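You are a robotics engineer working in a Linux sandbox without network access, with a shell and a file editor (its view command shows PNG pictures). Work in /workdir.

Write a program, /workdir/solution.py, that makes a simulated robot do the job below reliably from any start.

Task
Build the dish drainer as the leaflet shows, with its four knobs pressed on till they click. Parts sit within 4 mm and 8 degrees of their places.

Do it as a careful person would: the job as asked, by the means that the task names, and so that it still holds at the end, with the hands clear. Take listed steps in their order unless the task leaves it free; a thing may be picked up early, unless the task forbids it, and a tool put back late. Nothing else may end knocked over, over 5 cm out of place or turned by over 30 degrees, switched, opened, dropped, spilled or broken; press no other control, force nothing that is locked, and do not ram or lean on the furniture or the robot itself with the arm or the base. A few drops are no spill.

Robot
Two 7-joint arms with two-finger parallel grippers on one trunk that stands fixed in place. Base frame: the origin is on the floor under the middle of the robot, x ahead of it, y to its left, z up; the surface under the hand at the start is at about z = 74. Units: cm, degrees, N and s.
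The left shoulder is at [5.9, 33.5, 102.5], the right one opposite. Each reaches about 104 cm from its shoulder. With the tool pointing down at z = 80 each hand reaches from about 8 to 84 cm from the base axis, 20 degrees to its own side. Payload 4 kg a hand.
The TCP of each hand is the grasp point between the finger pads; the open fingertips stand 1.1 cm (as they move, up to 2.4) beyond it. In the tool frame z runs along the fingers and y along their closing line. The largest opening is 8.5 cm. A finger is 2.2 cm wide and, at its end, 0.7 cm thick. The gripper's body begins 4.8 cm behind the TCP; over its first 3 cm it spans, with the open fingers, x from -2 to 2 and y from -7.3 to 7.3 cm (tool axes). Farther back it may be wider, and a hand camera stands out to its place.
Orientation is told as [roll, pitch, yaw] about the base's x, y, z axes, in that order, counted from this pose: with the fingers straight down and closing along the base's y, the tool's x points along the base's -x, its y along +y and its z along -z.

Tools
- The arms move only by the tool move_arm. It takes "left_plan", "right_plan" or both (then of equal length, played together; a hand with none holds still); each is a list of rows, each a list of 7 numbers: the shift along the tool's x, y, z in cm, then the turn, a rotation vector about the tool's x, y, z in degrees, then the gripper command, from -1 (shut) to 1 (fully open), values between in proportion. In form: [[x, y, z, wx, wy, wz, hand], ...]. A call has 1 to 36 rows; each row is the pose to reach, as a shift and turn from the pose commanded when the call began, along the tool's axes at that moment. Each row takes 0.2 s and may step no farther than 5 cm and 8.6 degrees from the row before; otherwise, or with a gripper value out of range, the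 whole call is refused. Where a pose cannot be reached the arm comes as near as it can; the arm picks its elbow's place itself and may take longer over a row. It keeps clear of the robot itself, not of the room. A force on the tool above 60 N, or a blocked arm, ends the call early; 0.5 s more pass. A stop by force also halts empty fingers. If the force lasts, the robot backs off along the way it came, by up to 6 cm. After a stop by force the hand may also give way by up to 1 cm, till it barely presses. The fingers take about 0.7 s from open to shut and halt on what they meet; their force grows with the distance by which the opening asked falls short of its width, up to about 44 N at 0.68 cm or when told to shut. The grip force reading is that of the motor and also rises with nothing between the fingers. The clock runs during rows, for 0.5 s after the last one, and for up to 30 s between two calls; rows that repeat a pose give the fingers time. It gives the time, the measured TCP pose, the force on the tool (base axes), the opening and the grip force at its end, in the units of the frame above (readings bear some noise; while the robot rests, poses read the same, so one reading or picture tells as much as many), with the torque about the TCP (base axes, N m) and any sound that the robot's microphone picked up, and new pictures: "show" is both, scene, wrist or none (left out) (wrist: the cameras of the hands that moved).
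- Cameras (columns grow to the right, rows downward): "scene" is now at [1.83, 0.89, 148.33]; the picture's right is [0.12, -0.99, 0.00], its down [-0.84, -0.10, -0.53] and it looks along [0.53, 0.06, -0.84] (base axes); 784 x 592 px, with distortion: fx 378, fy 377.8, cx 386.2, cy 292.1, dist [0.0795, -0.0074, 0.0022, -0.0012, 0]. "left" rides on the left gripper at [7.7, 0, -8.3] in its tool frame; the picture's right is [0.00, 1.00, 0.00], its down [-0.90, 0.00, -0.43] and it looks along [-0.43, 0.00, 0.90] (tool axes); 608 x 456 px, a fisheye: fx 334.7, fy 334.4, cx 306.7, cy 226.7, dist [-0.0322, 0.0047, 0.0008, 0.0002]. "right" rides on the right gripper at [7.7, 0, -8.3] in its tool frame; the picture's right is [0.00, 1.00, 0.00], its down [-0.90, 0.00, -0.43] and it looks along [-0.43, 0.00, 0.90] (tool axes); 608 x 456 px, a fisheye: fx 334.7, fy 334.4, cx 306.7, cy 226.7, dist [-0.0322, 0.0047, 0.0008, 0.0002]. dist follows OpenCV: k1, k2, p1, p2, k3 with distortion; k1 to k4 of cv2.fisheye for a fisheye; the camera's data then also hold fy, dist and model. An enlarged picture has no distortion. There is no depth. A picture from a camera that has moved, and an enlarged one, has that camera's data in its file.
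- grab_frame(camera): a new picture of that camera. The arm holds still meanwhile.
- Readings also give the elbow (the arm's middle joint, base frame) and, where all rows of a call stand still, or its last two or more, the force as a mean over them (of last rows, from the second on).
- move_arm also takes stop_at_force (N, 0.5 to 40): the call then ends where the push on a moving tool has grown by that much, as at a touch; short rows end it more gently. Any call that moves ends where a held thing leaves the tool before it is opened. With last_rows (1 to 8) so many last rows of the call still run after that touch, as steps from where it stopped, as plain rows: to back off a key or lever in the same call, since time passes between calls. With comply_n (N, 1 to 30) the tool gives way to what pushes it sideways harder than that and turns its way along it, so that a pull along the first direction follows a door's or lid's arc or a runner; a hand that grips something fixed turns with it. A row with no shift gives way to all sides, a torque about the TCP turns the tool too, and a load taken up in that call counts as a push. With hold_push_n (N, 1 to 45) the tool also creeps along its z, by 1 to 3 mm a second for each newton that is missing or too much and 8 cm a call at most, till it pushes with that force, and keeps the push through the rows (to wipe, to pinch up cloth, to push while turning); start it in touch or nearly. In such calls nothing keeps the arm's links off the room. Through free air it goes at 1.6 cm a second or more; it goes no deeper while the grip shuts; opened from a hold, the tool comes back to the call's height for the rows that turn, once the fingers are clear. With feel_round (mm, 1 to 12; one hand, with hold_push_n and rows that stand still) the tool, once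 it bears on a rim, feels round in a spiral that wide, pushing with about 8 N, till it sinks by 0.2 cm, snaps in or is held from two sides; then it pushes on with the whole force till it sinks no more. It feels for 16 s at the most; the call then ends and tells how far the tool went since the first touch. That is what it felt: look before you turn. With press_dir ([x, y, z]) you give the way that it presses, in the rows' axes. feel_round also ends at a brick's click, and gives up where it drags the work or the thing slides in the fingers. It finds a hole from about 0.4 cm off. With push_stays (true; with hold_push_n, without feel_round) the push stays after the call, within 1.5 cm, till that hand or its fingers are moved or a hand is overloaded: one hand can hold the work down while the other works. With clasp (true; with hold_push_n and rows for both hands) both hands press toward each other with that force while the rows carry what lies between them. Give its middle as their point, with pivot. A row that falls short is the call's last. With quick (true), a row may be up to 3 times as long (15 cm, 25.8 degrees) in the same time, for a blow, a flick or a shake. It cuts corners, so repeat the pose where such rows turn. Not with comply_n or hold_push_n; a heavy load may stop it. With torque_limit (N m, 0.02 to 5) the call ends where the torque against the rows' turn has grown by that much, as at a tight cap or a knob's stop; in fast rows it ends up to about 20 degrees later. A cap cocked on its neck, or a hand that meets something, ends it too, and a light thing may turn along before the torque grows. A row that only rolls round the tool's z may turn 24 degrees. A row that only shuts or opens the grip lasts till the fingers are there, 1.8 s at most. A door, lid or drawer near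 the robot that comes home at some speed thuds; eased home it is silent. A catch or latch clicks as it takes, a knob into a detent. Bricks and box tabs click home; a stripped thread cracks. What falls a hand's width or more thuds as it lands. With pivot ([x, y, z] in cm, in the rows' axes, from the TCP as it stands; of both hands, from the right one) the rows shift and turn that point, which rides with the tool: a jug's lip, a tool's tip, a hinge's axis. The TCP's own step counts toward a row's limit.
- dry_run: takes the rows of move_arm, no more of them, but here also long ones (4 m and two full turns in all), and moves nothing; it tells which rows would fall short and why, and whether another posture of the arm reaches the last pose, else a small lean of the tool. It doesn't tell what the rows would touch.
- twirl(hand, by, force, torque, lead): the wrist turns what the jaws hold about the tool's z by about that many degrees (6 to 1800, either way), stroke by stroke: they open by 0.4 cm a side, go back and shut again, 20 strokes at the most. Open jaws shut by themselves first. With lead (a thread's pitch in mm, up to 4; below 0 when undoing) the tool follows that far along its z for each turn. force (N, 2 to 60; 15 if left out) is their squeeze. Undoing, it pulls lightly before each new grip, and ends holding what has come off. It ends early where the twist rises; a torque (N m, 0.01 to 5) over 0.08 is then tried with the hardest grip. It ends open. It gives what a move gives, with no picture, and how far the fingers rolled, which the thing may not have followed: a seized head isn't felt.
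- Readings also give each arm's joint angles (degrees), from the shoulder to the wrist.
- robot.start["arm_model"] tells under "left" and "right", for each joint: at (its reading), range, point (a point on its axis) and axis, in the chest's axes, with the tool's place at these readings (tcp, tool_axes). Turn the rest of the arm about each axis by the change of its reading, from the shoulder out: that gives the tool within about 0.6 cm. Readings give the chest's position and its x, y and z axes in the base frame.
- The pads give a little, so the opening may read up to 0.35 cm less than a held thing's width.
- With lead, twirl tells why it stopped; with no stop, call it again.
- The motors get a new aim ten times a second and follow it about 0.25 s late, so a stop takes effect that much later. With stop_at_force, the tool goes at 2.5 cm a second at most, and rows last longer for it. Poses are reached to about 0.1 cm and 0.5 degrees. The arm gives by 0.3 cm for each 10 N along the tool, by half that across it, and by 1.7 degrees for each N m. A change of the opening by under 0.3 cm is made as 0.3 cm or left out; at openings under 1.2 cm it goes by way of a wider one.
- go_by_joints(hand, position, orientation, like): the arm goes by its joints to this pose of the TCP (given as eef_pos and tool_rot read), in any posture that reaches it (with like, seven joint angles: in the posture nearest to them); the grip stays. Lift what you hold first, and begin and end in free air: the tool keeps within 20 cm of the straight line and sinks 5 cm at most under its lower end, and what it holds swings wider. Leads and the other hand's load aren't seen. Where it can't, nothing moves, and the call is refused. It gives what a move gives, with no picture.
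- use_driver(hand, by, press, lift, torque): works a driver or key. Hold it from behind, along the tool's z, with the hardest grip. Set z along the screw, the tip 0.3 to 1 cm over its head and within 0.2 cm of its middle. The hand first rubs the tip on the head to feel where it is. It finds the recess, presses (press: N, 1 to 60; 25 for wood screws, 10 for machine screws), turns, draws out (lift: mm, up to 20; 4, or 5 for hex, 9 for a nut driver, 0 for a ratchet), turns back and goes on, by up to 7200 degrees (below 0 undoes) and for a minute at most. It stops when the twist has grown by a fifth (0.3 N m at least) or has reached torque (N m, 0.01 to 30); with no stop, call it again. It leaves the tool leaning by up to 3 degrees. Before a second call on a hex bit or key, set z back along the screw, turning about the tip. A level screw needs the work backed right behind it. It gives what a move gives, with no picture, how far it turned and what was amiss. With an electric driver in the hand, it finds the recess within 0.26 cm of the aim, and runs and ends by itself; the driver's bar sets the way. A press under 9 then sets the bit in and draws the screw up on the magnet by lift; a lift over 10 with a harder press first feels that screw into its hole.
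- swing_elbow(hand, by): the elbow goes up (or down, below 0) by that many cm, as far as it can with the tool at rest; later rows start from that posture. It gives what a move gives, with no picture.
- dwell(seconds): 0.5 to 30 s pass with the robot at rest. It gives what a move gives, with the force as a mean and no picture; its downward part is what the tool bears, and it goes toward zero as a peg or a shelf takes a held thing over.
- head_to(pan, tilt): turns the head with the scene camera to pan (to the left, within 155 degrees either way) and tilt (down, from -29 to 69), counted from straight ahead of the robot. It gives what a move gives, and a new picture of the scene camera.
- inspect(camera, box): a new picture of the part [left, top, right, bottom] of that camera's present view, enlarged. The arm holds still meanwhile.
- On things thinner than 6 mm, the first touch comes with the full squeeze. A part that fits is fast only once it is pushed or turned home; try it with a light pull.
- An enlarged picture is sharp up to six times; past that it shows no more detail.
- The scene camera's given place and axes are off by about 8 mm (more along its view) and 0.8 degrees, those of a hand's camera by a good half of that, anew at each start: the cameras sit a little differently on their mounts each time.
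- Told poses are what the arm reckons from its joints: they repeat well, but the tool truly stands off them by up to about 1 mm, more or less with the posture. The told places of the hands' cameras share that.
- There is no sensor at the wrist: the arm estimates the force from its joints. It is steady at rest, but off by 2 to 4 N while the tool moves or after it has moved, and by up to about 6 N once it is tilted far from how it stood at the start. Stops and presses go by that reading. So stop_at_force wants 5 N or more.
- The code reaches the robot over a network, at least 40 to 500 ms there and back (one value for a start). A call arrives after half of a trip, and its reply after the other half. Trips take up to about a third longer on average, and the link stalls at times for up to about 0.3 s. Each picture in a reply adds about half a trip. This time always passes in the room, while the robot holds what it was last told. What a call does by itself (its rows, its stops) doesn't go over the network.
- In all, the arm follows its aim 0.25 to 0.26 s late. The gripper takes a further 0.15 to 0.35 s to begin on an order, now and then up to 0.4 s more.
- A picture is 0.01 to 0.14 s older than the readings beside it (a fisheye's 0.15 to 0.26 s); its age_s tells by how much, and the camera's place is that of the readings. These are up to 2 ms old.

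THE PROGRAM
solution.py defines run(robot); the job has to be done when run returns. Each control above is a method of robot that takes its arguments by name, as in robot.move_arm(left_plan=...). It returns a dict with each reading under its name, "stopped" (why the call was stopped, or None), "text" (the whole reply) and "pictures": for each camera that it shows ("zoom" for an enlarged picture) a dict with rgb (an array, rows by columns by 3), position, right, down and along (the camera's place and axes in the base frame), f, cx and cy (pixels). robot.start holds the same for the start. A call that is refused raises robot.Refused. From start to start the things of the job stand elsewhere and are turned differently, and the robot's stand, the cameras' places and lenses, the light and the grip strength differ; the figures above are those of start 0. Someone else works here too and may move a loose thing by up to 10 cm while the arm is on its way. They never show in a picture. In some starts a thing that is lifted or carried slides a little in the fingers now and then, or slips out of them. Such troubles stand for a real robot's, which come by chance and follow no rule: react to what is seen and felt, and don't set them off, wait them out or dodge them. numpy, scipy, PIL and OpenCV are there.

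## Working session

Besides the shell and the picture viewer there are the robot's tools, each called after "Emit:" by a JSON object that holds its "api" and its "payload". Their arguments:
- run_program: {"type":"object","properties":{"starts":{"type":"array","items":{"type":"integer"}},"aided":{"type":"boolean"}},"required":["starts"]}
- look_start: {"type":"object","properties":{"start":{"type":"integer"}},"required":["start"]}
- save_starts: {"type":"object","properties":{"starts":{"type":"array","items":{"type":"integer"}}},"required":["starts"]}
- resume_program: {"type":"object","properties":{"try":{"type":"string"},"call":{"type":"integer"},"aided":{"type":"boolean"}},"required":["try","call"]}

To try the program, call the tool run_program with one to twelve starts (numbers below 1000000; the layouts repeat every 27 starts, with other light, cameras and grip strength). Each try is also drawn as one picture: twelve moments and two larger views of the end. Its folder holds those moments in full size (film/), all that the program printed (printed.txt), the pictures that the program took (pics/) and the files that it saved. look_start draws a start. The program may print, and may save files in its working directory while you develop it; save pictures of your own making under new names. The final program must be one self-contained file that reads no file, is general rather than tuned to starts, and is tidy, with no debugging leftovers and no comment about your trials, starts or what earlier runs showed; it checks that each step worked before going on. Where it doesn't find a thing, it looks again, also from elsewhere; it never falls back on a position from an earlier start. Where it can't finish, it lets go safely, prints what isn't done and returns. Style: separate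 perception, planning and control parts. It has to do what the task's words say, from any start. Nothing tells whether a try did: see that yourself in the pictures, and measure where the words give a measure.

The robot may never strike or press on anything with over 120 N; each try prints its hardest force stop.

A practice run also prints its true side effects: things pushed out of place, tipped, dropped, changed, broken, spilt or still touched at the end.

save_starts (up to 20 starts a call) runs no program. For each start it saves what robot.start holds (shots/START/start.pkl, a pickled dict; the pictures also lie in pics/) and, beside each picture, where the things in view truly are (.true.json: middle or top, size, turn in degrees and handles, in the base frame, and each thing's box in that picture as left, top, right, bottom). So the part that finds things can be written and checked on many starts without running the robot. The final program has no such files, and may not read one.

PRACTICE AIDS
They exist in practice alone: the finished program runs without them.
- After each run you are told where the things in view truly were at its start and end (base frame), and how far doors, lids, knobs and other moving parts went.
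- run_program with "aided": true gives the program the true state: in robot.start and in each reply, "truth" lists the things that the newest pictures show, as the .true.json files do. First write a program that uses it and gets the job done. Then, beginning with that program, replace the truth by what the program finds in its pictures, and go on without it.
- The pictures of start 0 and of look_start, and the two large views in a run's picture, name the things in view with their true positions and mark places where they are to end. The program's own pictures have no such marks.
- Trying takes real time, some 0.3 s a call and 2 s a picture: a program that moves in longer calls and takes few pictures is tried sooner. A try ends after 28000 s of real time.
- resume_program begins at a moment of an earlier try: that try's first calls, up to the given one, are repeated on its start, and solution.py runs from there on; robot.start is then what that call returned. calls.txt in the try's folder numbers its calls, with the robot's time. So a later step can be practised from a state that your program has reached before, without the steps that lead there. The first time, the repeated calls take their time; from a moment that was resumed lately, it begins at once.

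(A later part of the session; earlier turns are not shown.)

View /workdir/dev/o.png

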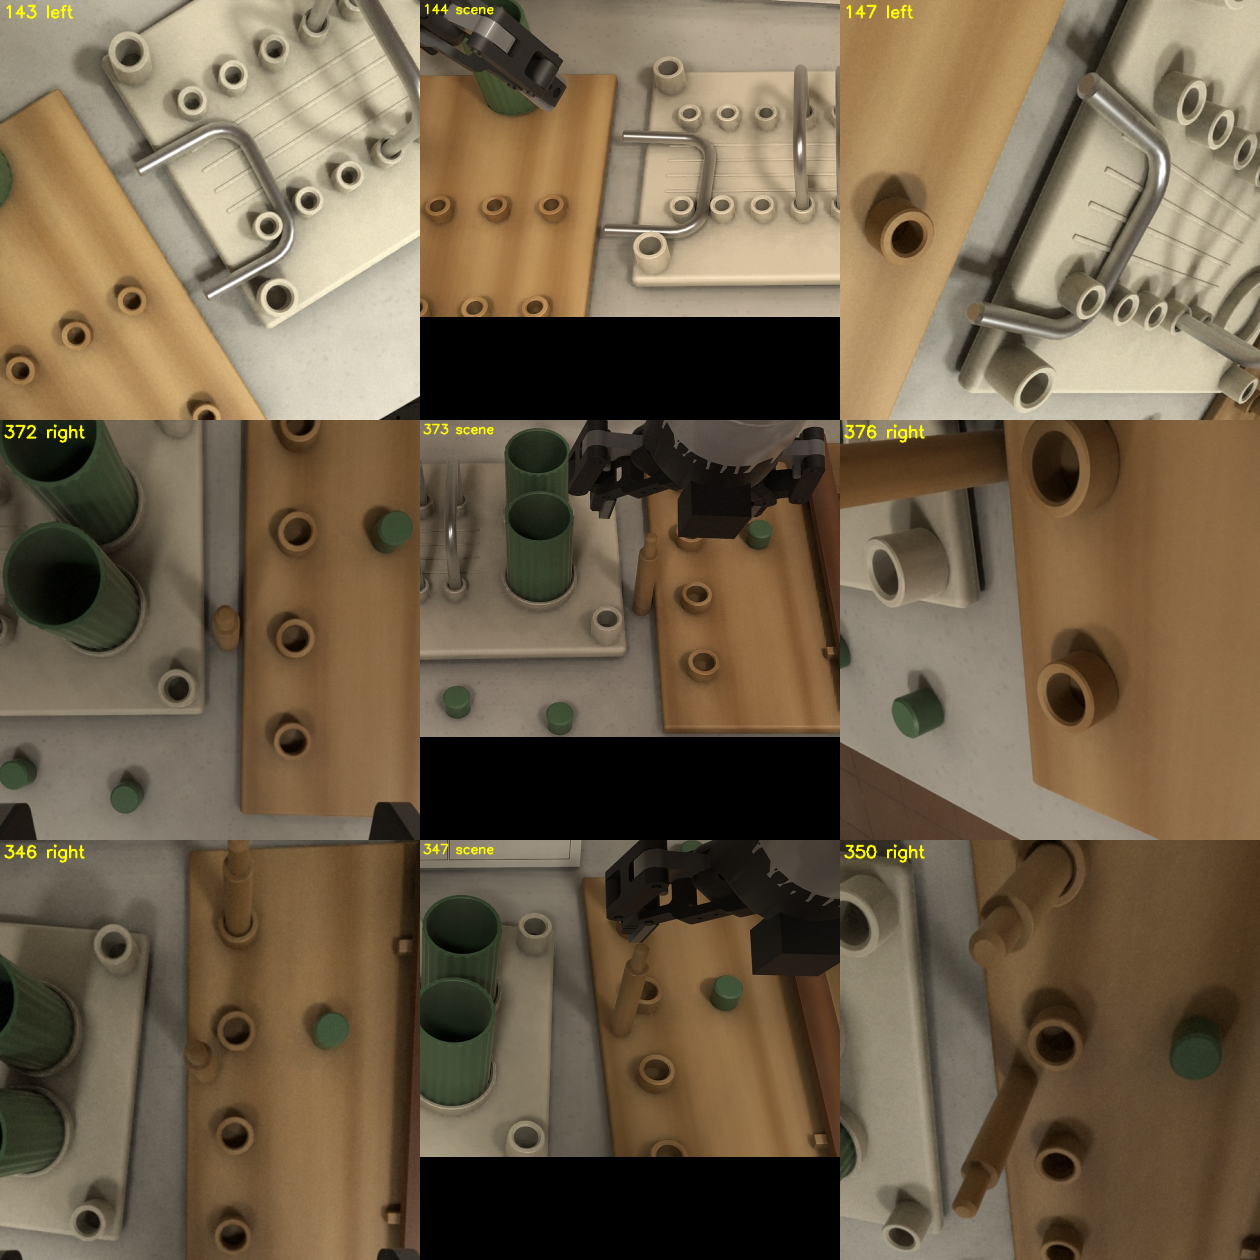

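```bash
cd /workdir; wc -l src/*; ls dev; ls runs | tail -5; cat src/00_head* src/10_geometry*
```

```text
    24 src/00_head.py
   161 src/10_geometry.py
   249 src/20_models.py
   177 src/25_scene.py
   366 src/30_vision.py
   178 src/40_finding.py
   271 src/50_motion.py
   397 src/55_grips.py
   207 src/70_rig.py
   285 src/75_looking.py
   228 src/80_handling.py
   160 src/90_job.py
  2703 total
a1.py
a2.py
a3.py
base.py
build.sh
cal.pkl
ed.py
ends.py
ev.sh
events.py
exp1.py
exp2.py
exp3.py
fall_draw.py
fall_gen.py
fall_test.py
falls.pkl
hooks.py
ik0.py
kin.py
lean_test.py
lib.py
list.py
m0.png
m1.png
m2.png
m3.png
m4.png
mont.py
moves.py
o.png
o2.png
odd.sh
plan_test.py
sheet.py
sight_cases.py
stat.py
sup_stats.py
t1.py
t10.py
t11.py
t12.py
t13.py
t14.py
t15.py
t16.py
t17.py
t18.py
t19.py
t2.py
t3.py
t4.py
t5.py
t6.py
t7.py
t8.py
t9.py
vis.py
021_start114
021_start115
021_start125
021_start130
021_start132
"""Builds the dish drainer of the leaflet: hoops, cups, posts, rails, knobs.

The file has five parts:
  geometry    frames and simple solids
  models      what the things look like, where they belong, how they can be held
  perception  finding and measuring things in pictures
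  planning    choosing arms, grips, stops on the way and paths
  control     moving the arms, and the job itself

Lengths are in cm, angles in degrees, poses are 4 x 4 matrices in the base frame.
"""
import collections
import contextlib
import copy
import dataclasses
import functools
import itertools
import re
from dataclasses import dataclass

import cv2
import numpy as np
from scipy import fft, optimize
from scipy.spatial.transform import Rotation
# ======================================================================================
# Geometry
# ======================================================================================

X, Y, Z = np.eye(3)


def unit(vectors):
    vectors = np.asarray(vectors, float)
    return vectors / np.maximum(np.linalg.norm(vectors, axis=-1, keepdims=True), 1e-12)


def dot(a, b):
    return (a * b).sum(-1)


def angle(a, b):
    return np.degrees(np.arccos(np.clip(dot(unit(a), unit(b)), -1, 1)))


def frame(position=(0, 0, 0), axes=None):
    pose = np.eye(4)
    pose[:3, 3] = position
    if axes is not None:
        pose[:3, :3] = axes
    return pose


def shift(x, y, z):
    return frame((x, y, z))


def rotation(vector):
    return Rotation.from_rotvec(vector, degrees=True).as_matrix()


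def rotation_vector(axes):
    return Rotation.from_matrix(axes).as_rotvec(degrees=True)


def turn(axis, degrees):
    return frame(axes=rotation(np.asarray(axis, float) * degrees))


def swing(start, end):
    """The rotation vector of the least turn that takes one direction to another."""
    axis = np.cross(start, end)
    if np.linalg.norm(axis) < 1e-9:
        axis = np.cross(start, X if abs(start[0]) < 0.9 else Y)
    return unit(axis) * angle(start, end)


def inverse(pose):
    return frame(-pose[:3, 3] @ pose[:3, :3], pose[:3, :3].T)


def moved(pose, points):
    return np.asarray(points, float) @ pose[:3, :3].T + pose[:3, 3]


def raised(pose, by):
    return shift(0, 0, by) @ pose


def difference(a, b):
    """The distance and the angle between two poses."""
    return (np.linalg.norm(a[:3, 3] - b[:3, 3]),
            np.linalg.norm(rotation_vector(a[:3, :3].T @ b[:3, :3])))


def spaced(low, high, spacing):
    """The middles of equal pieces, about so long, of an interval."""
    count = max(1, int(round((high - low) / spacing)))
    return low + (np.arange(count) + 0.5) * (high - low) / count


def ring(radius, spacing):
    """Horizontal unit vectors toward points so far apart on a circle."""
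    turns = spaced(0, 2 * np.pi, min(spacing / radius, 0.4))
    return np.stack([np.cos(turns), np.sin(turns), 0 * turns], -1)


class Solids:
    """A set of boxes and cylinders, to test distances and lines of sight against."""

    def __init__(self, poses=(), halves=(), rounds=()):
        self.poses = np.array(poses, float).reshape(-1, 4, 4)
        self.halves = np.array(halves, float).reshape(-1, 3)
        self.rounds = np.array(rounds, bool)

    @classmethod
    def box(cls, pose, size):
        return cls([pose], [np.array(size) / 2], [False])

    @classmethod
    def rod(cls, start, end, radius):
        along = np.subtract(end, start)
        pose = frame(np.add(start, end) / 2, rotation(swing(Z, along)))
        return cls([pose], [(radius, radius, np.linalg.norm(along) / 2)], [True])

    def __add__(self, other):
        return Solids(np.concatenate([self.poses, other.poses]),
                      np.concatenate([self.halves, other.halves]),
                      np.concatenate([self.rounds, other.rounds]))

    def at(self, pose):
        return Solids(pose @ self.poses, self.halves, self.rounds)

    def _only(self, chosen):
        return Solids(self.poses[chosen], self.halves[chosen], self.rounds[chosen])

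    def _local(self, points):
        return (points[None] - self.poses[:, None, :3, 3]) @ self.poses[:, :3, :3]

    def _distances(self, points):
        local = np.abs(self._local(points))
        local[self.rounds, :, 0] = np.hypot(local[self.rounds, :, 0], local[self.rounds, :, 1])
        local[self.rounds, :, 1] = 0
        outside = local - self.halves[:, None]
        return np.linalg.norm(np.maximum(outside, 0), axis=-1) + np.minimum(outside.max(-1), 0)

    def near(self, point, distance):
        return self._only(self._distances(point[None])[:, 0] < distance)

    def distance(self, points, limit=5.0):
        """Each point's distance from the nearest solid, up to a limit; negative inside."""
        middle = points.mean(0)
        spread = np.linalg.norm(points - middle, axis=1).max()
        return self.near(middle, spread + limit)._distances(points).min(0, initial=limit)

    def hide(self, eye, points, slack=0.03):
        """Whether each point is hidden from the eye."""
        middle = points.mean(0)
        spread = np.linalg.norm(points - middle, axis=1).max()
        sight = np.linspace(middle, eye, 40)
        near = self._only(self._distances(sight).min(1) < spread + np.linalg.norm(eye - middle) / 70)
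        start = near._local(points)
        way = near._local(eye[None]) - start + 1e-9
        halves = near.halves[:, None] - slack
        first, second = (-halves - start) / way, (halves - start) / way
        enter = np.maximum(np.minimum(first, second).max(-1), 0)
        leave = np.minimum(np.maximum(first, second).min(-1), 1)
        a, b = dot(way[..., :2], way[..., :2]), dot(way[..., :2], start[..., :2])
        root = np.sqrt(np.maximum(b * b - a * (dot(start[..., :2], start[..., :2]) - halves[..., 0] ** 2), 0))
        enter = np.where(near.rounds[:, None], np.maximum(enter, (-b - root) / a), enter)
        leave = np.where(near.rounds[:, None], np.minimum(leave, (-b + root) / a), leave)
        return (enter < leave).any(0)

    def skin(self, spacing):
        """Points about so far apart on the surfaces."""
        found = []
        for pose, half, is_round in zip(self.poses, self.halves, self.rounds):
            steps = [np.linspace(-h, h, int(np.ceil(2 * h / spacing)) + 1) for h in half]
            if is_round:
                points = [r * half[0] + z * Z for r in ring(half[0], 1.2 * spacing)[::1 + (half[0] < spacing)]
                          for z in steps[2]] + [half[2] * Z, -half[2] * Z]
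            else:
                points = np.array(list(itertools.product(*steps)))
                points = points[np.isclose(np.abs(points), half).any(1)]
            found.append(moved(pose, points))
        return np.concatenate(found)
```

```bash
cd /workdir; cat src/20_models* src/25_scene*
```

```text
# ======================================================================================
# Models
# ======================================================================================

# What tells a thing from its surroundings at an edge: (shade, sign of the step into the thing).
LIGHT, DARK, GREEN, RED, WARM, ANY, NONE = (0, 1), (0, -1), (1, 1), (1, -1), (2, 1), (3, 1), (3, 0)


@dataclass
class Outline:
    """Points on edges, with the edge's direction, the way out of the thing, and their cues."""
    points: np.ndarray
    along: np.ndarray
    outward: np.ndarray
    cues: np.ndarray

    def only(self, chosen):
        return Outline(self.points[chosen], self.along[chosen], self.outward[chosen], self.cues[chosen])


class Shape:
    """A kind of thing, as solids and as the edges that a camera sees of it."""

    def __init__(self, name, spacing=0.25):
        self.name, self.spacing = name, spacing
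        self.solids = Solids()
        self._creases = np.zeros((0, 13))  # point, two face normals, cue as contour, cue as fold
        self._sides = np.zeros((0, 9))     # point on an axis, the axis, radius, cue
        self.ends = []

    def _crease(self, points, face, other_face, contour, fold):
        columns = [np.broadcast_to(c, (len(points), np.shape(c)[-1]))
                   for c in (points, face, other_face, contour, fold)]
        self._creases = np.vstack([self._creases, np.hstack(columns)])

    def line(self, start, end, face, other_face, contour, fold=None):
        start, end = np.array(start, float), np.array(end, float)
        steps = spaced(0, np.linalg.norm(end - start), self.spacing)[:, None]
        self._crease(start + steps * unit(end - start), face, other_face, contour, fold or contour)
        return self

    def rim(self, centre, radius, contour, fold=None, face=Z, hole=False, spacing=None):
        outward = ring(radius, spacing or self.spacing)
        self._crease(centre + radius * outward, face, -outward if hole else outward, contour, fold or contour)
        return self

    def rod(self, start, end, radius, cue):
        start, end = np.array(start, float), np.array(end, float)
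        self.solids += Solids.rod(start, end, radius)
        axis = unit(end - start)
        sides = [[*(start + step * axis), *axis, radius, *cue]
                 for step in spaced(0, np.linalg.norm(end - start), self.spacing)]
        self._sides = np.vstack([self._sides, sides])
        return self

    def chamfer(self, top, radius):
        """The flat face at the chamfered top of a rod."""
        self.solids += Solids.rod((0, 0, top - 0.2), (0, 0, top), radius)
        return self

    def hollow(self, open_end, closed_end, inner, outer):
        """A dark mouth at one of two heights; one radius lies inside it, the other on its lip."""
        rings = np.multiply.outer((inner / 2, inner, outer), ring(1, 0.2))
        face = np.sign(open_end - closed_end) * Z
        self.ends = [(rings + open_end * Z, face, True), (rings + closed_end * Z, -face, False)]
        return self

    def socket(self, x, y, foot, top, inner, outer, cue):
        self.solids += Solids.rod((x, y, foot), (x, y, top), outer)
        return (self.rim((x, y, top), inner, LIGHT, hole=True, spacing=0.3)
                .rim((x, y, top), outer, cue, spacing=0.3))

    def block(self, centre, size, contour, fold=NONE):
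        self.solids += Solids.box(frame(centre), size)
        reach = np.diag(size) / 2
        for axis, a, b in itertools.product(range(3), (-1, 1), (-1, 1)):
            first, second = a * reach[axis - 1], b * reach[axis - 2]
            middle = centre + first + second
            self.line(middle - reach[axis], middle + reach[axis], unit(first), unit(second), contour, fold)
        return self

    def skin(self):
        return self.solids.skin(0.8)

    def middle(self):
        return (self.skin.min(0) + self.skin.max(0)) / 2

    def radius(self):
        return np.linalg.norm(self.skin - self.middle, axis=1).max()

    def thickness(self):
        return np.ptp(self.skin, axis=0).min()

    def gap(self, pose, other):
        """How far the thing at one pose stands out of the same thing at another."""
        return self.solids.distance(moved(inverse(other) @ pose, self.skin), 99.0).max()

    def outline(self, pose, eye):
        """The edges that face the eye when the thing is at this pose."""
        eye = moved(inverse(pose), eye)
        points, face, other, contour, fold = np.split(self._creases, [3, 6, 9, 11], axis=1)
        sight = unit(eye - points)
        front, other_front = dot(sight, face)[:, None] > 0.08, dot(sight, other)[:, None] > 0.08
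        cues = np.where(front & other_front, fold, contour) * np.where(front | other_front, 1, (1, 0))
        pieces = [(points, np.cross(face, other), np.where(front, other, face), cues)]
        points, axis, radius, cues = np.split(self._sides, [3, 6, 7], axis=1)
        across = eye - points - dot(eye - points, axis)[:, None] * axis
        lean = np.minimum(radius / np.linalg.norm(across, axis=1, keepdims=True), 1)
        for side in (-1, 1):
            normal = lean * unit(across) + side * np.sqrt(1 - lean ** 2) * np.cross(axis, unit(across))
            pieces.append((points + radius * normal, axis, normal, cues * np.where(lean < 0.7, 1, (1, 0))))
        points, along, outward, cues = (np.vstack(column) for column in zip(*pieces))
        axes = pose[:3, :3].T
        return Outline(moved(pose, points), along @ axes, outward @ axes, cues.astype(int)).only(cues[:, 1] != 0)


# The board: x runs along it toward the rings, the origin lies on the table under its middle.
PLATE_TOP = 1.6
HOOP_SPAN = 4.8
HOOP_ROW = [1.0 - 3.2 * i for i in range(5)]
RINGS = [(8.3, 3.6), (8.3, -3.6)]
CORNERS = [(x, y) for y in (9.2, -9.2) for x in (-13.8, 13.8)]
TRAY_TOP = 1.2
HOOP_COLLARS = [(-6.0, 4.5 * i) for i in range(-2, 3)]
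POST_COLLARS = [(7.0 * (i - 1.5), 9.0) for i in range(4)]
RAIL_RESTS = [(0, -3.5), (0, -9.3)]
BATTEN_TOP = 2.0
POST_SHOULDER, POST_LENGTH, RAIL_THICKNESS, RAIL_HOLE = 7.8, 10.0, 1.0, 13.8
HOOP_BAR, CUP_HEIGHT, KNOB_HEIGHT = 7.55, 8.5, 1.8
LEAFLET_LEAN = 28
HOOP_SLACK = 8  # how far a hoop that has been knocked leans in its sockets


def board_shape():
    shape = Shape("board", 0.8).block((0, 0, PLATE_TOP - 0.6), (31, 22, 1.2), NONE)
    for x, y in CORNERS:
        shape.socket(x, y, PLATE_TOP, 3.68, 0.82, 1.26, LIGHT)
    for x, y in itertools.product(HOOP_ROW, (-HOOP_SPAN, HOOP_SPAN)):
        shape.socket(x, y, PLATE_TOP, 2.86, 0.53, 0.935, LIGHT)
    for x, y in RINGS:
        shape.socket(x, y, PLATE_TOP, 2.46, 2.855, 3.235, LIGHT)
    return shape


def hoop_tray_shape():
    shape = Shape("hoop tray", 0.6).block((0, 0, TRAY_TOP / 2), (27.7, 24.7, TRAY_TOP), WARM)
    for (x, y), side in itertools.product(HOOP_COLLARS, (-HOOP_SPAN, HOOP_SPAN)):
        shape.socket(x + side, y, TRAY_TOP, 2.4, 0.67, 1.0, NONE)
    return shape


def post_tray_shape():
    shape = Shape("post tray", 0.6).block((0, 0, TRAY_TOP / 2), (31.75, 24.75, TRAY_TOP), WARM)
    for x, y in POST_COLLARS:
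        shape.socket(x, y, TRAY_TOP, 2.7, 1.0, 1.35, NONE)
    for x in (-9, 9):
        shape.block((x, -6.25, (TRAY_TOP + BATTEN_TOP) / 2), (1.0, 9.9, BATTEN_TOP - TRAY_TOP), NONE)
    return shape


def leaflet_shape():
    """An A3 sheet with its ruled lines; the origin is the middle of its lower edge."""
    shape, sheet = Shape("leaflet", 0.6), turn(Y, LEAFLET_LEAN)
    shape.solids += Solids.box(sheet @ shift(0.3, 0, 14.85), (0.5, 42, 29.7))
    lines = [((0, y, 0.7), (0, y, 26.7)) for y in range(-20, 21, 10)]
    lines += [((0, -20, z), (0, 20, z)) for z in (0.7, 13.7, 26.7)]
    lines += [((0, y, 0), (0, y, 29.7)) for y in (-21, 21)] + [((0, -21, z), (0, 21, z)) for z in (0, 29.7)]
    for start, end in moved(sheet, lines):
        shape.line(start, end, -sheet[:3, 0], np.cross(sheet[:3, 0], unit(end - start)), ANY)
    return shape


def hoop_shape():
    shape, bend = Shape("hoop"), 2.2
    corner = [(HOOP_SPAN - bend * (1 - np.cos(a)), 0, HOOP_BAR - bend * (1 - np.sin(a)))
              for a in np.linspace(0, np.pi / 2, 5)]
    half = [(HOOP_SPAN, 0, 0)] + corner
    line = half + [(-x, y, z) for x, y, z in reversed(half)]
    for start, end in zip(line, line[1:]):
        shape.rod(start, end, 0.5, ANY)
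    return shape


def cup_shape():
    return (Shape("cup", 0.3).rod((0, 0, 0), (0, 0, CUP_HEIGHT), 2.8, GREEN)
            .rim((0, 0, 0.1), 2.78, GREEN, NONE, face=-Z).rim((0, 0, CUP_HEIGHT), 2.78, GREEN, NONE)
            .rim((0, 0, CUP_HEIGHT), 2.5, LIGHT, hole=True).hollow(CUP_HEIGHT, 0, 2.0, 2.62))


def post_shape():
    return (Shape("post", 0.2).rod((0, 0, 0), (0, 0, POST_SHOULDER), 0.8, ANY)
            .rod((0, 0, POST_SHOULDER), (0, 0, POST_LENGTH - 0.2), 0.5, ANY)
            .rim((0, 0, 0), 0.8, ANY, face=-Z).rim((0, 0, POST_SHOULDER), 0.8, ANY)
            .rim((0, 0, POST_LENGTH - 0.2), 0.5, ANY)
            .chamfer(POST_LENGTH, 0.31).rim((0, 0, POST_LENGTH), 0.31, NONE, ANY))


def rail_shape():
    shape = Shape("rail", 0.4).block((0, 0, RAIL_THICKNESS / 2), (30.6, 2.4, RAIL_THICKNESS), RED)
    for x, (z, face) in itertools.product((-RAIL_HOLE, RAIL_HOLE), ((0, -Z), (RAIL_THICKNESS, Z))):
        shape.rim((x, 0, z), 0.57, ANY, face=face, hole=True, spacing=0.15)
    return shape


def knob_shape():
    return (Shape("knob", 0.15).rod((0, 0, 0), (0, 0, KNOB_HEIGHT - 0.15), 1.1, GREEN)
            .rim((0, 0, 0), 1.08, GREEN, NONE, face=-Z).rim((0, 0, KNOB_HEIGHT - 0.15), 1.1, GREEN, NONE)
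            .rim((0, 0, 0), 0.55, LIGHT, face=-Z, hole=True, spacing=0.1).chamfer(KNOB_HEIGHT, 0.95)
            .hollow(0, KNOB_HEIGHT, 0.38, 0.75))


TABLE = Shape("table", 100).block((0, 0, -2), (300, 300, 4), NONE)
BOARD, HOOP_TRAY, POST_TRAY, LEAFLET = board_shape(), hoop_tray_shape(), post_tray_shape(), leaflet_shape()
HOOP, CUP, POST, RAIL, KNOB = hoop_shape(), cup_shape(), post_shape(), rail_shape(), knob_shape()


def fingertip_reach(opening):
    """How far the fingertips stand beyond the TCP."""
    return 2.4 - 5.7 * (1 - np.cos(np.arcsin(opening / 11.4 - 0.103)))


@functools.lru_cache(None)
def fingertips(opening):
    """Points on the pads, in the tool frame."""
    return hand_solids(opening)[0].skin(1.2)


def hand_solids(opening):
    """The pads, the fingers' links and the rest of the hand, in the tool frame."""
    tip, inner = fingertip_reach(opening), opening / 2
    pads, links = Solids(), Solids.box(shift(0, 0, -6.5), (4.0, 8.0, 3.4))
    for side in (-1, 1):
        pads += Solids.box(shift(0, side * (inner + 0.4), tip - 1.875), (2.2, 0.8, 3.75))
        back = [(inner + 0.4, tip - 0.7), (inner + 0.95, tip - 2.3), (inner + 1.1, tip - 3.8),
                (inner + 2.5, tip - 4.9), (5.5 + 0.15 * opening, -6.2), (5.0 + 0.15 * opening, -9.0)]
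        for start, end in zip(back, back[1:]):
            along = np.array([0, side * (end[0] - start[0]), end[1] - start[1]])
            middle = (0, side * start[0], start[1]) + along / 2
            links += Solids.box(frame(middle, rotation(swing(-Z, along))),
                                (2.2 if start[1] > tip - 1 else 2.7, 1.0, np.linalg.norm(along)))
        links += Solids.box(shift(0, side * (inner + 1.3), tip - 5.6), (3.9, 2.6, 3.4))
    body = (Solids.rod((0, 0, -7.8), (0, 0, -14), 4.3) + Solids.rod((0, 0, -14), (0, 0, -34), 4.8)
            + Solids.box(shift(4.5, 0, -17.5), (8.5, 9.6, 4.0)) + Solids.box(shift(5, 0, -12.5), (4, 3, 4)))
    camera = Solids.box(shift(8.3, 0, -9.9) @ turn(Y, -25.5), (4.2, 4.4, 3.0))
    return pads, links, body, camera
@dataclass(eq=False)
class Body:
    """A thing in the room."""
    shape: Shape
    pose: np.ndarray

    @property
    def solids(self):
        return self.shape.solids.at(self.pose)

    @property
    def skin(self):
        return moved(self.pose, self.shape.skin)

    @property
    def middle(self):
        return moved(self.pose, self.shape.middle)


@dataclass(eq=False)
class Place:
    """Where a part can stand on a holder, how deep it sinks in there, and the posts' places under it."""
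    shape: Shape
    holder: Body
    offset: np.ndarray
    depth: float = 0.0
    pins: tuple = ()

    @property
    def pose(self):
        return self.holder.pose @ self.offset

    @property
    def stances(self):
        """The poses in which a part can stay in this place, the right one first."""
        leans = (0, HOOP_SLACK, -HOOP_SLACK) if self.shape is HOOP and self.holder.shape is BOARD else (0,)
        return [self.pose @ turn(X, lean) for lean in leans]

    def nearest_stance(self, pose):
        return min(self.stances, key=lambda stance: self.shape.gap(pose, stance))

    def holds(self, pose):
        """Whether a part at this pose is in this place; a knob need not be pressed home."""
        rise = (moved(pose, self.shape.middle) - moved(self.pose, self.shape.middle))[2]
        return (self.shape.gap(pose, self.nearest_stance(pose)) < 0.85 and (rise < 0.35 or self.shape is KNOB)
                and (pose[2, 2] > 0 or self.shape is RAIL))


@dataclass(eq=False)
class Part(Body):
    place: Place = None     # the socket, collar or pin that holds it
    examined: bool = False  # seen from near by, so that its pose can be trusted
    clicked: bool = False


ROUND, GREEN_SHAPES = (CUP, POST, KNOB), (CUP, KNOB)


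def seats_on(board):
    """The places of the finished drainer, in the leaflet's order."""
    posts = [Place(POST, board, shift(x, y, PLATE_TOP), 2.2) for x, y in CORNERS]
    shoulder = PLATE_TOP + POST_SHOULDER
    return ([Place(HOOP, board, shift(x, 0, PLATE_TOP) @ turn(Z, 90), 1.4) for x in HOOP_ROW]
            + [Place(CUP, board, shift(x, y, PLATE_TOP), 1.0) for x, y in RINGS]
            + posts
            + [Place(RAIL, board, shift(0, CORNERS[i][1], shoulder), 2.2, tuple(posts[i:i + 2])) for i in (0, 2)]
            + [Place(KNOB, board, raised(post.offset, POST_SHOULDER + RAIL_THICKNESS), 1.2, (post,))
               for post in posts])


def rests_on(tray):
    """The places in which a tray holds parts ready."""
    if tray.shape is HOOP_TRAY:
        return [Place(HOOP, tray, shift(x, y, TRAY_TOP), 1.2) for x, y in HOOP_COLLARS]
    return ([Place(POST, tray, shift(x, y, TRAY_TOP), 1.5) for x, y in POST_COLLARS]
            + [Place(RAIL, tray, shift(x, y, BATTEN_TOP)) for x, y in RAIL_RESTS])


class Scene:
    """What the robot knows of the room."""

    def __init__(self, table_height):
        self.table = Body(TABLE, shift(0, 0, table_height))
        self.board, self.leaflet, self.trays = None, None, []
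        self.seats, self.rests, self.parts = [], [], []
        self.bare_spots = np.zeros((0, 4))  # points of the table, each with the radius of bare table round it

    @property
    def level(self):
        return self.table.pose[2, 3]

    @property
    def decks(self):
        return [body for body in (self.table, self.board, *self.trays) if body]

    def solids(self, *without):
        bodies = [*self.decks, self.leaflet, *self.parts]
        return sum((body.solids for body in bodies if body and body not in without), Solids())

    def obstacles(self, *without):
        """The solids, and the wall that the leaflet may be leaning on."""
        solids = self.solids(*without)
        if self.leaflet:
            solids += Solids.box(shift(19, 0, 50) @ frame(self.leaflet.pose[:3, 3]), (10, 300, 100))
        return solids

    def deck_under(self, points):
        """For each point, the number of the highest deck under it, and that deck's height."""
        tops = []
        for body in self.decks:
            plate, half = body.solids.poses[0], body.solids.halves[0]
            over = (np.abs(moved(inverse(plate), points)[..., :2]) <= half[:2]).all(-1)
            tops.append(np.where(over, plate[2, 3] + half[2], self.level))
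        return np.argmax(tops, axis=0), np.max(tops, axis=0)

    def floor(self, points):
        return self.deck_under(points)[1]

    def is_bare(self, points, margin):
        """Whether all these points lie over table that was seen to be bare."""
        spots, radii = self.bare_spots[:, :2], self.bare_spots[:, 3]
        return (np.linalg.norm(points[:, None, :2] - spots, axis=-1) < radii - margin).any(1).all()

    def free_places(self, shape, *without):
        return [place for place in self.rests + self.seats if place.shape is shape
                and self.occupant(place) in (None, *without) and all(map(self.occupant, place.pins))]

    def settle(self, part, pose):
        """Notes a part's measured pose, and the place that it is in, if any."""
        part.place = next((place for place in self.free_places(part.shape, part) if place.holds(pose)), None)
        snug = part.place in self.seats and part.shape is not POST
        part.pose, part.examined = part.place.nearest_stance(pose) if snug else pose, True

    def is_fast(self, part):
        """Whether a part is pressed on, or built in under another."""
        if part.place not in self.seats:
            return False
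        pins = {part.place} if part.shape is POST else set(part.place.pins)
        return part.clicked or any(other.place and pins & set(other.place.pins) and other.middle[2] > part.middle[2]
                                   for other in self.parts)

    def strays(self):
        """The loose parts that lie on the board, or reach over it."""
        return [part for part in self.parts
                if not part.place and self.decks.index(self.board) in self.deck_under(part.skin)[0]]

    def leaning_hoops(self):
        """The hoops that lean in their sockets, first those toward which no other leans."""
        def elbow_room(hoop):
            bar = moved(hoop.place.pose, HOOP_BAR * Z)
            return self.solids(hoop).distance(bar[None])[0]

        return sorted((hoop for hoop in self.of_shape(HOOP) if hoop.place in self.seats
                       and angle(hoop.pose[:3, 2], Z) > HOOP_SLACK / 2), key=elbow_room, reverse=True)

    def move_board(self, pose):
        motion = pose @ inverse(self.board.pose)
        for body in [self.board] + [part for part in self.parts if part.place in self.seats]:
            body.pose = motion @ body.pose

    def occupant(self, place):
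        return next((part for part in self.parts if part.place is place), None)

    def of_shape(self, shape):
        return [part for part in self.parts if part.shape is shape]

    def missing(self, shape):
        return sum(seat.shape is shape for seat in self.seats) - len(self.of_shape(shape))

    @property
    def due(self):
        """The shape of the parts whose turn it is."""
        return next((seat.shape for seat in self.unfinished()), None)

    def unfinished(self):
        parts = [self.occupant(seat) for seat in self.seats]
        return [seat for seat, part in zip(self.seats, parts) if not part or (part.shape is KNOB and not part.clicked)]
```

```bash
cd /workdir; cat src/30_vision*
```

```text
# ======================================================================================
# Perception: fitting models to pictures
# ======================================================================================

EDGE_STEP = 0.07  # a step of the log intensity that counts as a clear edge


def sample(image, pixels, interpolation=cv2.INTER_LINEAR):
    pixels = pixels.astype(np.float32)
    return cv2.remap(image, pixels[..., 0], pixels[..., 1], interpolation, borderMode=cv2.BORDER_REPLICATE)


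def edge_fields(shades, blur):
    """Edge directions as complex numbers below 1: one field for each shade, and one for any edge."""
    smooth = cv2.GaussianBlur(shades, (0, 0), blur)
    scale = np.hypot(blur, 1.0) * np.sqrt(2 * np.pi) / 8
    steps = cv2.Sobel(smooth, -1, 1, 0, scale=scale) + 1j * cv2.Sobel(smooth, -1, 0, 1, scale=scale)
    power = np.abs(steps) ** 2
    unsigned = (steps ** 2).sum(-1) / (power.sum(-1) + EDGE_STEP ** 2)
    return np.dstack([steps / np.sqrt(power + EDGE_STEP ** 2), unsigned]).astype(np.complex64)


def edge_weights(normals, cues):
    """What the edge fields are multiplied with to score edges of these outward normals."""
    normals = normals[..., 0] - 1j * normals[..., 1]
    return np.where(cues[:, 0] == ANY[0], normals ** 2, -cues[:, 1] * normals)


class View:
    """An undistorted picture, the pose of its camera, and the solids of the robot in front of it."""

    def __init__(self, picture, pose, robot_solids=Solids(), white=0.0):
        self.pose, self.robot_solids = pose, robot_solids
        self.doubt = 0.1  # how far the camera may be from this pose
        self.focal = picture["f"]
        self.centre = np.array([picture["cx"], picture["cy"]], float)
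        self.size = np.array(picture["rgb"].shape[1::-1])
        red, green, blue = np.log(picture["rgb"].astype(np.float32) + 12).transpose(2, 0, 1)
        self.shades = np.dstack([(red + green + blue) / 3, green - red, (red - blue) / 2]) - np.float32(white)
        self.smooth = cv2.GaussianBlur(self.shades, (0, 0), 0.9)

    @property
    def eye(self):
        return self.pose[:3, 3]

    def local(self, points):
        return (points - self.eye) @ self.pose[:3, :3]

    def project(self, points):
        local = self.local(points)
        return local[..., :2] / np.maximum(local[..., 2:], 0.1) * self.focal + self.centre

    def rays(self, pixels):
        flat = (np.asarray(pixels, float) - self.centre) / self.focal
        return np.concatenate([flat, np.ones_like(flat[..., :1])], -1) @ self.pose[:3, :3].T

    def on_level(self, rays, height):
        return self.eye + rays * ((height - self.eye[2]) / np.minimum(rays[..., 2], -1e-3))[..., None]

    def scale(self, points):
        """Pixels per cm at these points."""
        return self.focal / np.maximum(self.local(points)[..., 2], 0.1)

    def contains(self, points, border=4):
        pixels = self.project(points)
        return ((pixels > border) & (pixels < self.size - 1 - border)).all(-1)

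    def visible(self, shape, pose, others):
        """The part of a thing's outline that this picture shows."""
        outline = shape.outline(pose, self.eye)
        outline = outline.only(self.contains(outline.points))
        if len(outline.points):
            outline = outline.only(~(others + shape.solids.at(pose)).hide(self.eye, outline.points))
        if len(outline.points):
            outline = outline.only(~self.robot_solids.hide(self.eye, outline.points, slack=-0.02))
        return outline

    def normals(self, outline):
        """The outward normals of an outline in the picture."""
        pixels = self.project(outline.points)
        along = unit(self.project(outline.points + 0.01 * outline.along) - pixels)
        normals = along[:, ::-1] * (1, -1)
        outward = self.project(outline.points + 0.01 * outline.outward) - pixels
        return normals * np.where(dot(normals, outward) < 0, -1, 1)[:, None]

    def edges_near(self, outline, reach):
        """For each point of an outline, the nearby edge: its pixel, normal and clearness (0 to 1)."""
        pixels, normals = self.project(outline.points), self.normals(outline)
        window = np.maximum(reach * self.scale(outline.points), 1.5)[:, None]
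        offsets = np.arange(-np.ceil(window.max()) - 2, np.ceil(window.max()) + 2.1, 0.5)
        across = pixels[:, None] + offsets[:, None] * normals[:, None]
        along = (normals[:, ::-1] * (1, -1))[:, None]
        profile = np.mean([sample(self.smooth, across + k * along) for k in (-2, 0, 2)], 0)
        steps = 1.7 * (profile[:, :-4] - profile[:, 4:])
        steps = np.dstack([steps, np.linalg.norm(steps, axis=-1)])
        rows, offsets = np.arange(len(pixels)), offsets[3:-3]
        steps = steps[rows, :, outline.cues[:, 0]] * outline.cues[:, 1:]
        before, here, after = steps[:, :-2], steps[:, 1:-1], steps[:, 2:]
        clearness = np.where((here >= before) & (here > after) & (here > 0) & (np.abs(offsets) <= window),
                             here ** 2 / (here ** 2 + EDGE_STEP ** 2), 0)
        best = np.argmax(clearness * np.abs(here) ** 0.5 * np.exp(-(offsets / window) ** 2), 1)
        before, here, after = before[rows, best], here[rows, best], after[rows, best]
        offset = offsets[best] + 0.25 * np.clip((before - after) / np.minimum(before - 2 * here + after, -1e-9), -1, 1)
        return pixels + offset[:, None] * normals, normals, clearness[rows, best]


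class Unknown:
    """A small rigid motion about a frame, with the standard deviations expected of it."""

    def __init__(self, about, shifts, turns):
        self.about = about
        self.spread = np.concatenate([np.broadcast_to(shifts, 3), np.broadcast_to(turns, 3)]).astype(float)
        self.value = np.zeros(6)  # in standard deviations

    @property
    def motion(self):
        step = self.value * self.spread
        return self.about @ frame(step[:3], rotation(step[3:])) @ inverse(self.about)

    def slopes(self, points, directions):
        """How far points move along these directions for one standard deviation of each freedom."""
        now = self.motion @ self.about
        turning = np.cross(points - now[:3, 3], directions)
        return np.hstack([directions @ self.about[:3, :3], np.radians(turning @ now[:3, :3])]) * self.spread

    def after(self, steps, points):
        """For each of several small steps, where it takes these points."""
        motions = np.stack([self.slopes(points, np.tile(axis, (len(points), 1))) for axis in (X, Y, Z)], -1)
        return points + np.tensordot(steps, motions, (1, 1))


class Guess(Unknown):
    """A thing whose pose is roughly known."""

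    def __init__(self, shape, pose, shifts, turns, about=None):
        super().__init__(frame(pose[:3, 3]) if about is None else about, shifts, turns)
        self.shape, self.start = shape, pose

    @property
    def pose(self):
        return self.motion @ self.start


def others_than(guess, guesses, solids):
    return sum((g.shape.solids.at(g.pose) for g in guesses if g is not guess), solids)


def fit(guesses, views, solids, reaches=(0.2, 0.1, 0.05), camera_errors=None):
    """Moves the guesses till their outlines lie on the pictures' edges.

    camera_errors lists for each view the unknown motions of its camera, which are found too.
    """
    camera_errors = camera_errors or [[] for _ in views]
    unknowns = list(dict.fromkeys([*guesses, *itertools.chain(*camera_errors)]))
    column = {unknown: slice(6 * i, 6 * i + 6) for i, unknown in enumerate(unknowns)}
    told = [view.pose for view in views]

    def place_cameras():
        for view, pose, errors in zip(views, told, camera_errors):
            view.pose = np.linalg.multi_dot([pose, np.eye(4), *(error.motion for error in errors)])

    place_cameras()
    for reach in reaches:
        matches = []
        for (view, errors), guess in itertools.product(zip(views, camera_errors), guesses):
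            outline = view.visible(guess.shape, guess.pose, others_than(guess, guesses, solids))
            if len(outline.points):
                own = moved(inverse(guess.pose), outline.points)
                matches.append((view, errors, guess, own, *view.edges_near(outline, reach)))
        for _ in range(4):
            values = np.concatenate([unknown.value for unknown in unknowns])
            information, pull = np.eye(len(values)), -values
            for view, errors, guess, own, pixels, normals, clearness in matches:
                points = moved(guess.pose, own)
                local = view.local(points)
                planes = np.c_[normals, -dot(normals, pixels - view.centre) / view.focal]
                misses = dot(planes, local)
                slopes = np.zeros((len(own), len(values)))
                slopes[:, column[guess]] = guess.slopes(points, planes @ view.pose[:3, :3].T)
                for error in errors:
                    slopes[:, column[error]] = -error.slopes(local, planes)
                noise = np.hypot(0.02, 0.5 / view.scale(points))
                weights = clearness / (2 * noise) ** 2 / (1 + (misses / np.maximum(noise, reach / 3)) ** 2)
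                information += slopes.T @ (slopes * weights[:, None])
                pull -= slopes.T @ (weights * misses)
            step = np.linalg.solve(information, pull)
            for unknown in unknowns:
                unknown.value = unknown.value + step[column[unknown]]
            place_cameras()


def rate(guess, steps, views, solids, blur):
    """How well the blurred pictures bear out a guess after each of several small steps."""
    scores, total = np.zeros(len(steps)), 0
    for view in views:
        outline = view.visible(guess.shape, guess.pose, solids)
        outline = outline.only(slice(None, None, 1 + len(outline.points) // 200))
        if len(outline.points) == 0:
            continue
        width = blur * view.scale(outline.points).mean()
        shrink = min(1.0, 1.5 / width)
        small = cv2.resize(view.shades, None, fx=shrink, fy=shrink, interpolation=cv2.INTER_AREA)
        fields = np.pad(edge_fields(small, max(0.7, shrink * width)), ((1, 1), (1, 1), (0, 0)))
        pixels = view.project(guess.after(steps, outline.points))
        cells = np.clip(np.round((pixels + 0.5) * shrink + 0.5), 0, np.array(fields.shape[1::-1]) - 1).astype(int)
        found = fields[cells[..., 1], cells[..., 0], outline.cues[:, 0]]
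        scores += (found * edge_weights(view.normals(outline), outline.cues)).real.sum(1)
        total += len(outline.points)
    return scores / max(total, 1) - 0.006 * ((guess.value + steps) ** 2).sum(1)


def scan(guess, views, solids, blurs=(0.2, 0.1, 0.05), count=1500):
    """Tries many poses within a guess's spread, and moves it to the one that shows best."""
    random, spread = np.random.default_rng(0), np.ones(6)
    for blur in blurs:
        steps = random.standard_normal((count, 6)) * spread * random.uniform(0.3, 1.3, (count, 1))
        steps[0] = 0
        order = np.argsort(-rate(guess, steps, views, solids, blur))
        guess.value = guess.value + steps[order[0]]
        spread = np.clip(np.sqrt(((steps[order[:20]] - steps[order[0]]) ** 2).mean(0)), spread / 4, spread)


def edge_scores(shape, pose, views, solids):
    """For each visible point of a thing's outline, how clearly its edge shows there (-1 to 1)."""
    scores = []
    for view in views:
        outline = view.visible(shape, pose, solids)
        if len(outline.points):
            blur = float(np.clip(0.05 * view.scale(outline.points).mean(), 0.8, 2.5))
            pixels = np.round(view.project(outline.points)).astype(int)
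            low = np.maximum(pixels.min(0) - 8, 0)
            crop = view.shades[low[1]:pixels[:, 1].max() + 9, low[0]:pixels[:, 0].max() + 9]
            found = edge_fields(crop, blur)[pixels[:, 1] - low[1], pixels[:, 0] - low[0], outline.cues[:, 0]]
            scores.extend((found * edge_weights(view.normals(outline), outline.cues)).real)
    return np.array(scores)


def support(shape, pose, views, solids):
    """How well the pictures bear out a thing at this pose: about 0 if not at all, up to 1."""
    scores = edge_scores(shape, pose, views, solids)
    return scores.sum() / max(len(scores), 20)


def wrong_ends(shape, pose, views, solids):
    """For each sight of a thing's end, how far it looks open where it should be closed, or the reverse (0 to 1)."""
    found = []
    for view, (rings, face, is_open) in itertools.product(views, shape.ends):
        rings = moved(pose, rings)
        points = rings.reshape(-1, 3)
        distance = np.linalg.norm(view.eye - points.mean(0))
        if (angle(pose[:3, :3] @ face, view.eye - points.mean(0)) < 65 and view.contains(points).all()
                and view.scale(points).mean() > 6 and solids.hide(view.eye, points).mean() < 0.2
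                and not view.robot_solids.hide(view.eye, points, 0.2 - distance / 45).any()):
            shades = sample(view.smooth, view.project(rings))[..., 0]
            darkness = np.percentile(np.median(shades[-1]) - shades[:-1], 70)
            found.append(np.clip((0.3 - darkness if is_open else darkness - 0.3) / 0.2, 0, 1))
    return found


@dataclass
class Sighting:
    """A pose that was fitted to pictures."""
    pose: np.ndarray
    support: float
    evidence: float  # against other poses: each edge that shows adds to it, each missing one takes away
    seen: float      # how much of the outline was in view, as a share of what one free view shows
    end_seen: bool   # whether the pictures tell which end is which

    @classmethod
    def of(cls, shape, pose, views, solids):
        scores, ends = edge_scores(shape, pose, views, solids), wrong_ends(shape, pose, views, solids)
        return cls(pose, scores.sum() / max(len(scores), 20) / (1 + np.mean(ends or 0)),
                   (scores - 0.35).sum() - 40 * sum(ends),
                   len(scores) / len(shape.outline(pose, views[0].eye).points), bool(ends) or not shape.ends)


def best_first(sightings):
    return sorted(sightings, key=lambda sighting: -sighting.evidence)


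def measure(guesses, views, solids):
    """Fits things of which the first is the least well known, and gives a sighting of each."""
    views = [copy.copy(view) for view in views]
    scan(guesses[0], views, others_than(guesses[0], guesses, solids))
    fit(guesses, views, solids, camera_errors=[[Unknown(np.eye(4), view.doubt, 0.04)] for view in views])
    return [Sighting.of(guess.shape, guess.pose, views, others_than(guess, guesses, solids)) for guess in guesses]


def refine(shape, pose, views, solids, shifts, turns, axes=None):
    """The sighting near this pose that fits the pictures best."""
    return measure([Guess(shape, pose, shifts, turns, frame(moved(pose, shape.middle), axes))], views, solids)[0]


class TopView:
    """A picture redrawn as a map of one level."""

    def __init__(self, view, centre, reach, cell):
        self.view, self.centre, self.cell = view, np.array(centre, float), cell
        self.sizes = np.array([fft.next_fast_len(int(2 * r / cell)) for r in np.broadcast_to(reach, 2)])
        x, y = np.meshgrid(*[(np.arange(n) - n // 2) * cell for n in self.sizes])
        self.points = self.centre + np.dstack([x, y, 0 * x])
        self.inside = view.contains(self.points)
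        blur = max(0.3, 0.4 * cell * np.median(view.scale(self.points)))
        self.shades = sample(cv2.GaussianBlur(view.shades, (0, 0), blur), view.project(self.points))

    def uncovered(self, solids, margin):
        """The cells that show neither these solids nor the robot."""
        free = self.inside.copy()
        for row, column in itertools.product(*[range(0, n, 40) for n in free.shape]):
            tile = np.s_[row:row + 40, column:column + 40]
            if free[tile].any():
                points = self.points[tile].reshape(-1, 3)
                covered = (solids.hide(self.view.eye, points, -margin)
                           | self.view.robot_solids.hide(self.view.eye, points, -1.0))
                free[tile] &= ~covered.reshape(free[tile].shape)
        return free


def search(shape, poses, view, reach, count, cell=0.25, known=None):
    """Slides each of these poses of a thing over the table, and gives the best few that differ.

    The edges of the known solids do not count.
    """
    middles = np.array([moved(pose, shape.middle) for pose in poses])
    top = TopView(view, middles.mean(0), np.add(reach, 1.3 * shape.radius + 1), cell)
    fields = edge_fields(top.shades, 0.8) * (top.uncovered(known, 0.15) if known else top.inside)[..., None]
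    spectra = fft.fft2(fields.astype(np.complex64), axes=(0, 1))
    allowed = (np.abs(top.points - top.centre)[..., :2] <= reach).all(-1)
    found = []
    for pose in poses:
        outline = shape.outline(pose, view.eye)
        outline = outline.only(~shape.solids.at(pose).hide(view.eye, outline.points))
        flat, ahead, out = (view.on_level(outline.points + 0.01 * step - view.eye, top.centre[2])[:, :2]
                            for step in (0, outline.along, outline.outward))
        normals = unit(ahead - flat)[:, ::-1] * (1, -1)
        weights = edge_weights(normals * np.where(dot(normals, out - flat) < 0, -1, 1)[:, None], outline.cues)
        cells = np.round((top.centre[:2] - flat) / cell).astype(int) % top.sizes
        spectrum = 0
        for shade in np.unique(outline.cues[:, 0]):
            kernel, chosen = np.zeros(allowed.shape, np.complex64), outline.cues[:, 0] == shade
            np.add.at(kernel, (cells[chosen, 1], cells[chosen, 0]), weights[chosen])
            spectrum = spectrum + fft.fft2(kernel) * spectra[..., shade]
        scores = np.where(allowed, fft.ifft2(spectrum).real - 0.15 * len(weights), -np.inf)
        peak = np.unravel_index(np.argmax(scores), scores.shape)
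        found.append((scores[peak], frame(top.points[peak] - top.centre) @ pose))
    best = []
    for _, pose in sorted(found, key=lambda item: -item[0]):
        if len(best) < count and all(shape.gap(pose, other) > 0.2 * shape.radius for other in best):
            best.append(pose)
    return best


def align(views, sightings, guess, error):
    """Moves a guess and a camera's error till the thing lies in each view where it was sighted."""
    points = guess.shape.solids.poses[:, :3, 3]

    def misses(values):
        guess.value, error.value = values[:6], values[6:]
        found = [values]
        for view, sighting in zip(views, sightings):
            seen = moved(view.pose @ inverse(view.pose @ error.motion) @ guess.pose, points)
            found.append(((view.project(seen) - view.project(moved(sighting, points)))
                          / view.scale(seen)[:, None] / 0.1).ravel())
        return np.concatenate(found)

    misses(optimize.least_squares(misses, np.zeros(12), loss="soft_l1").x)
```

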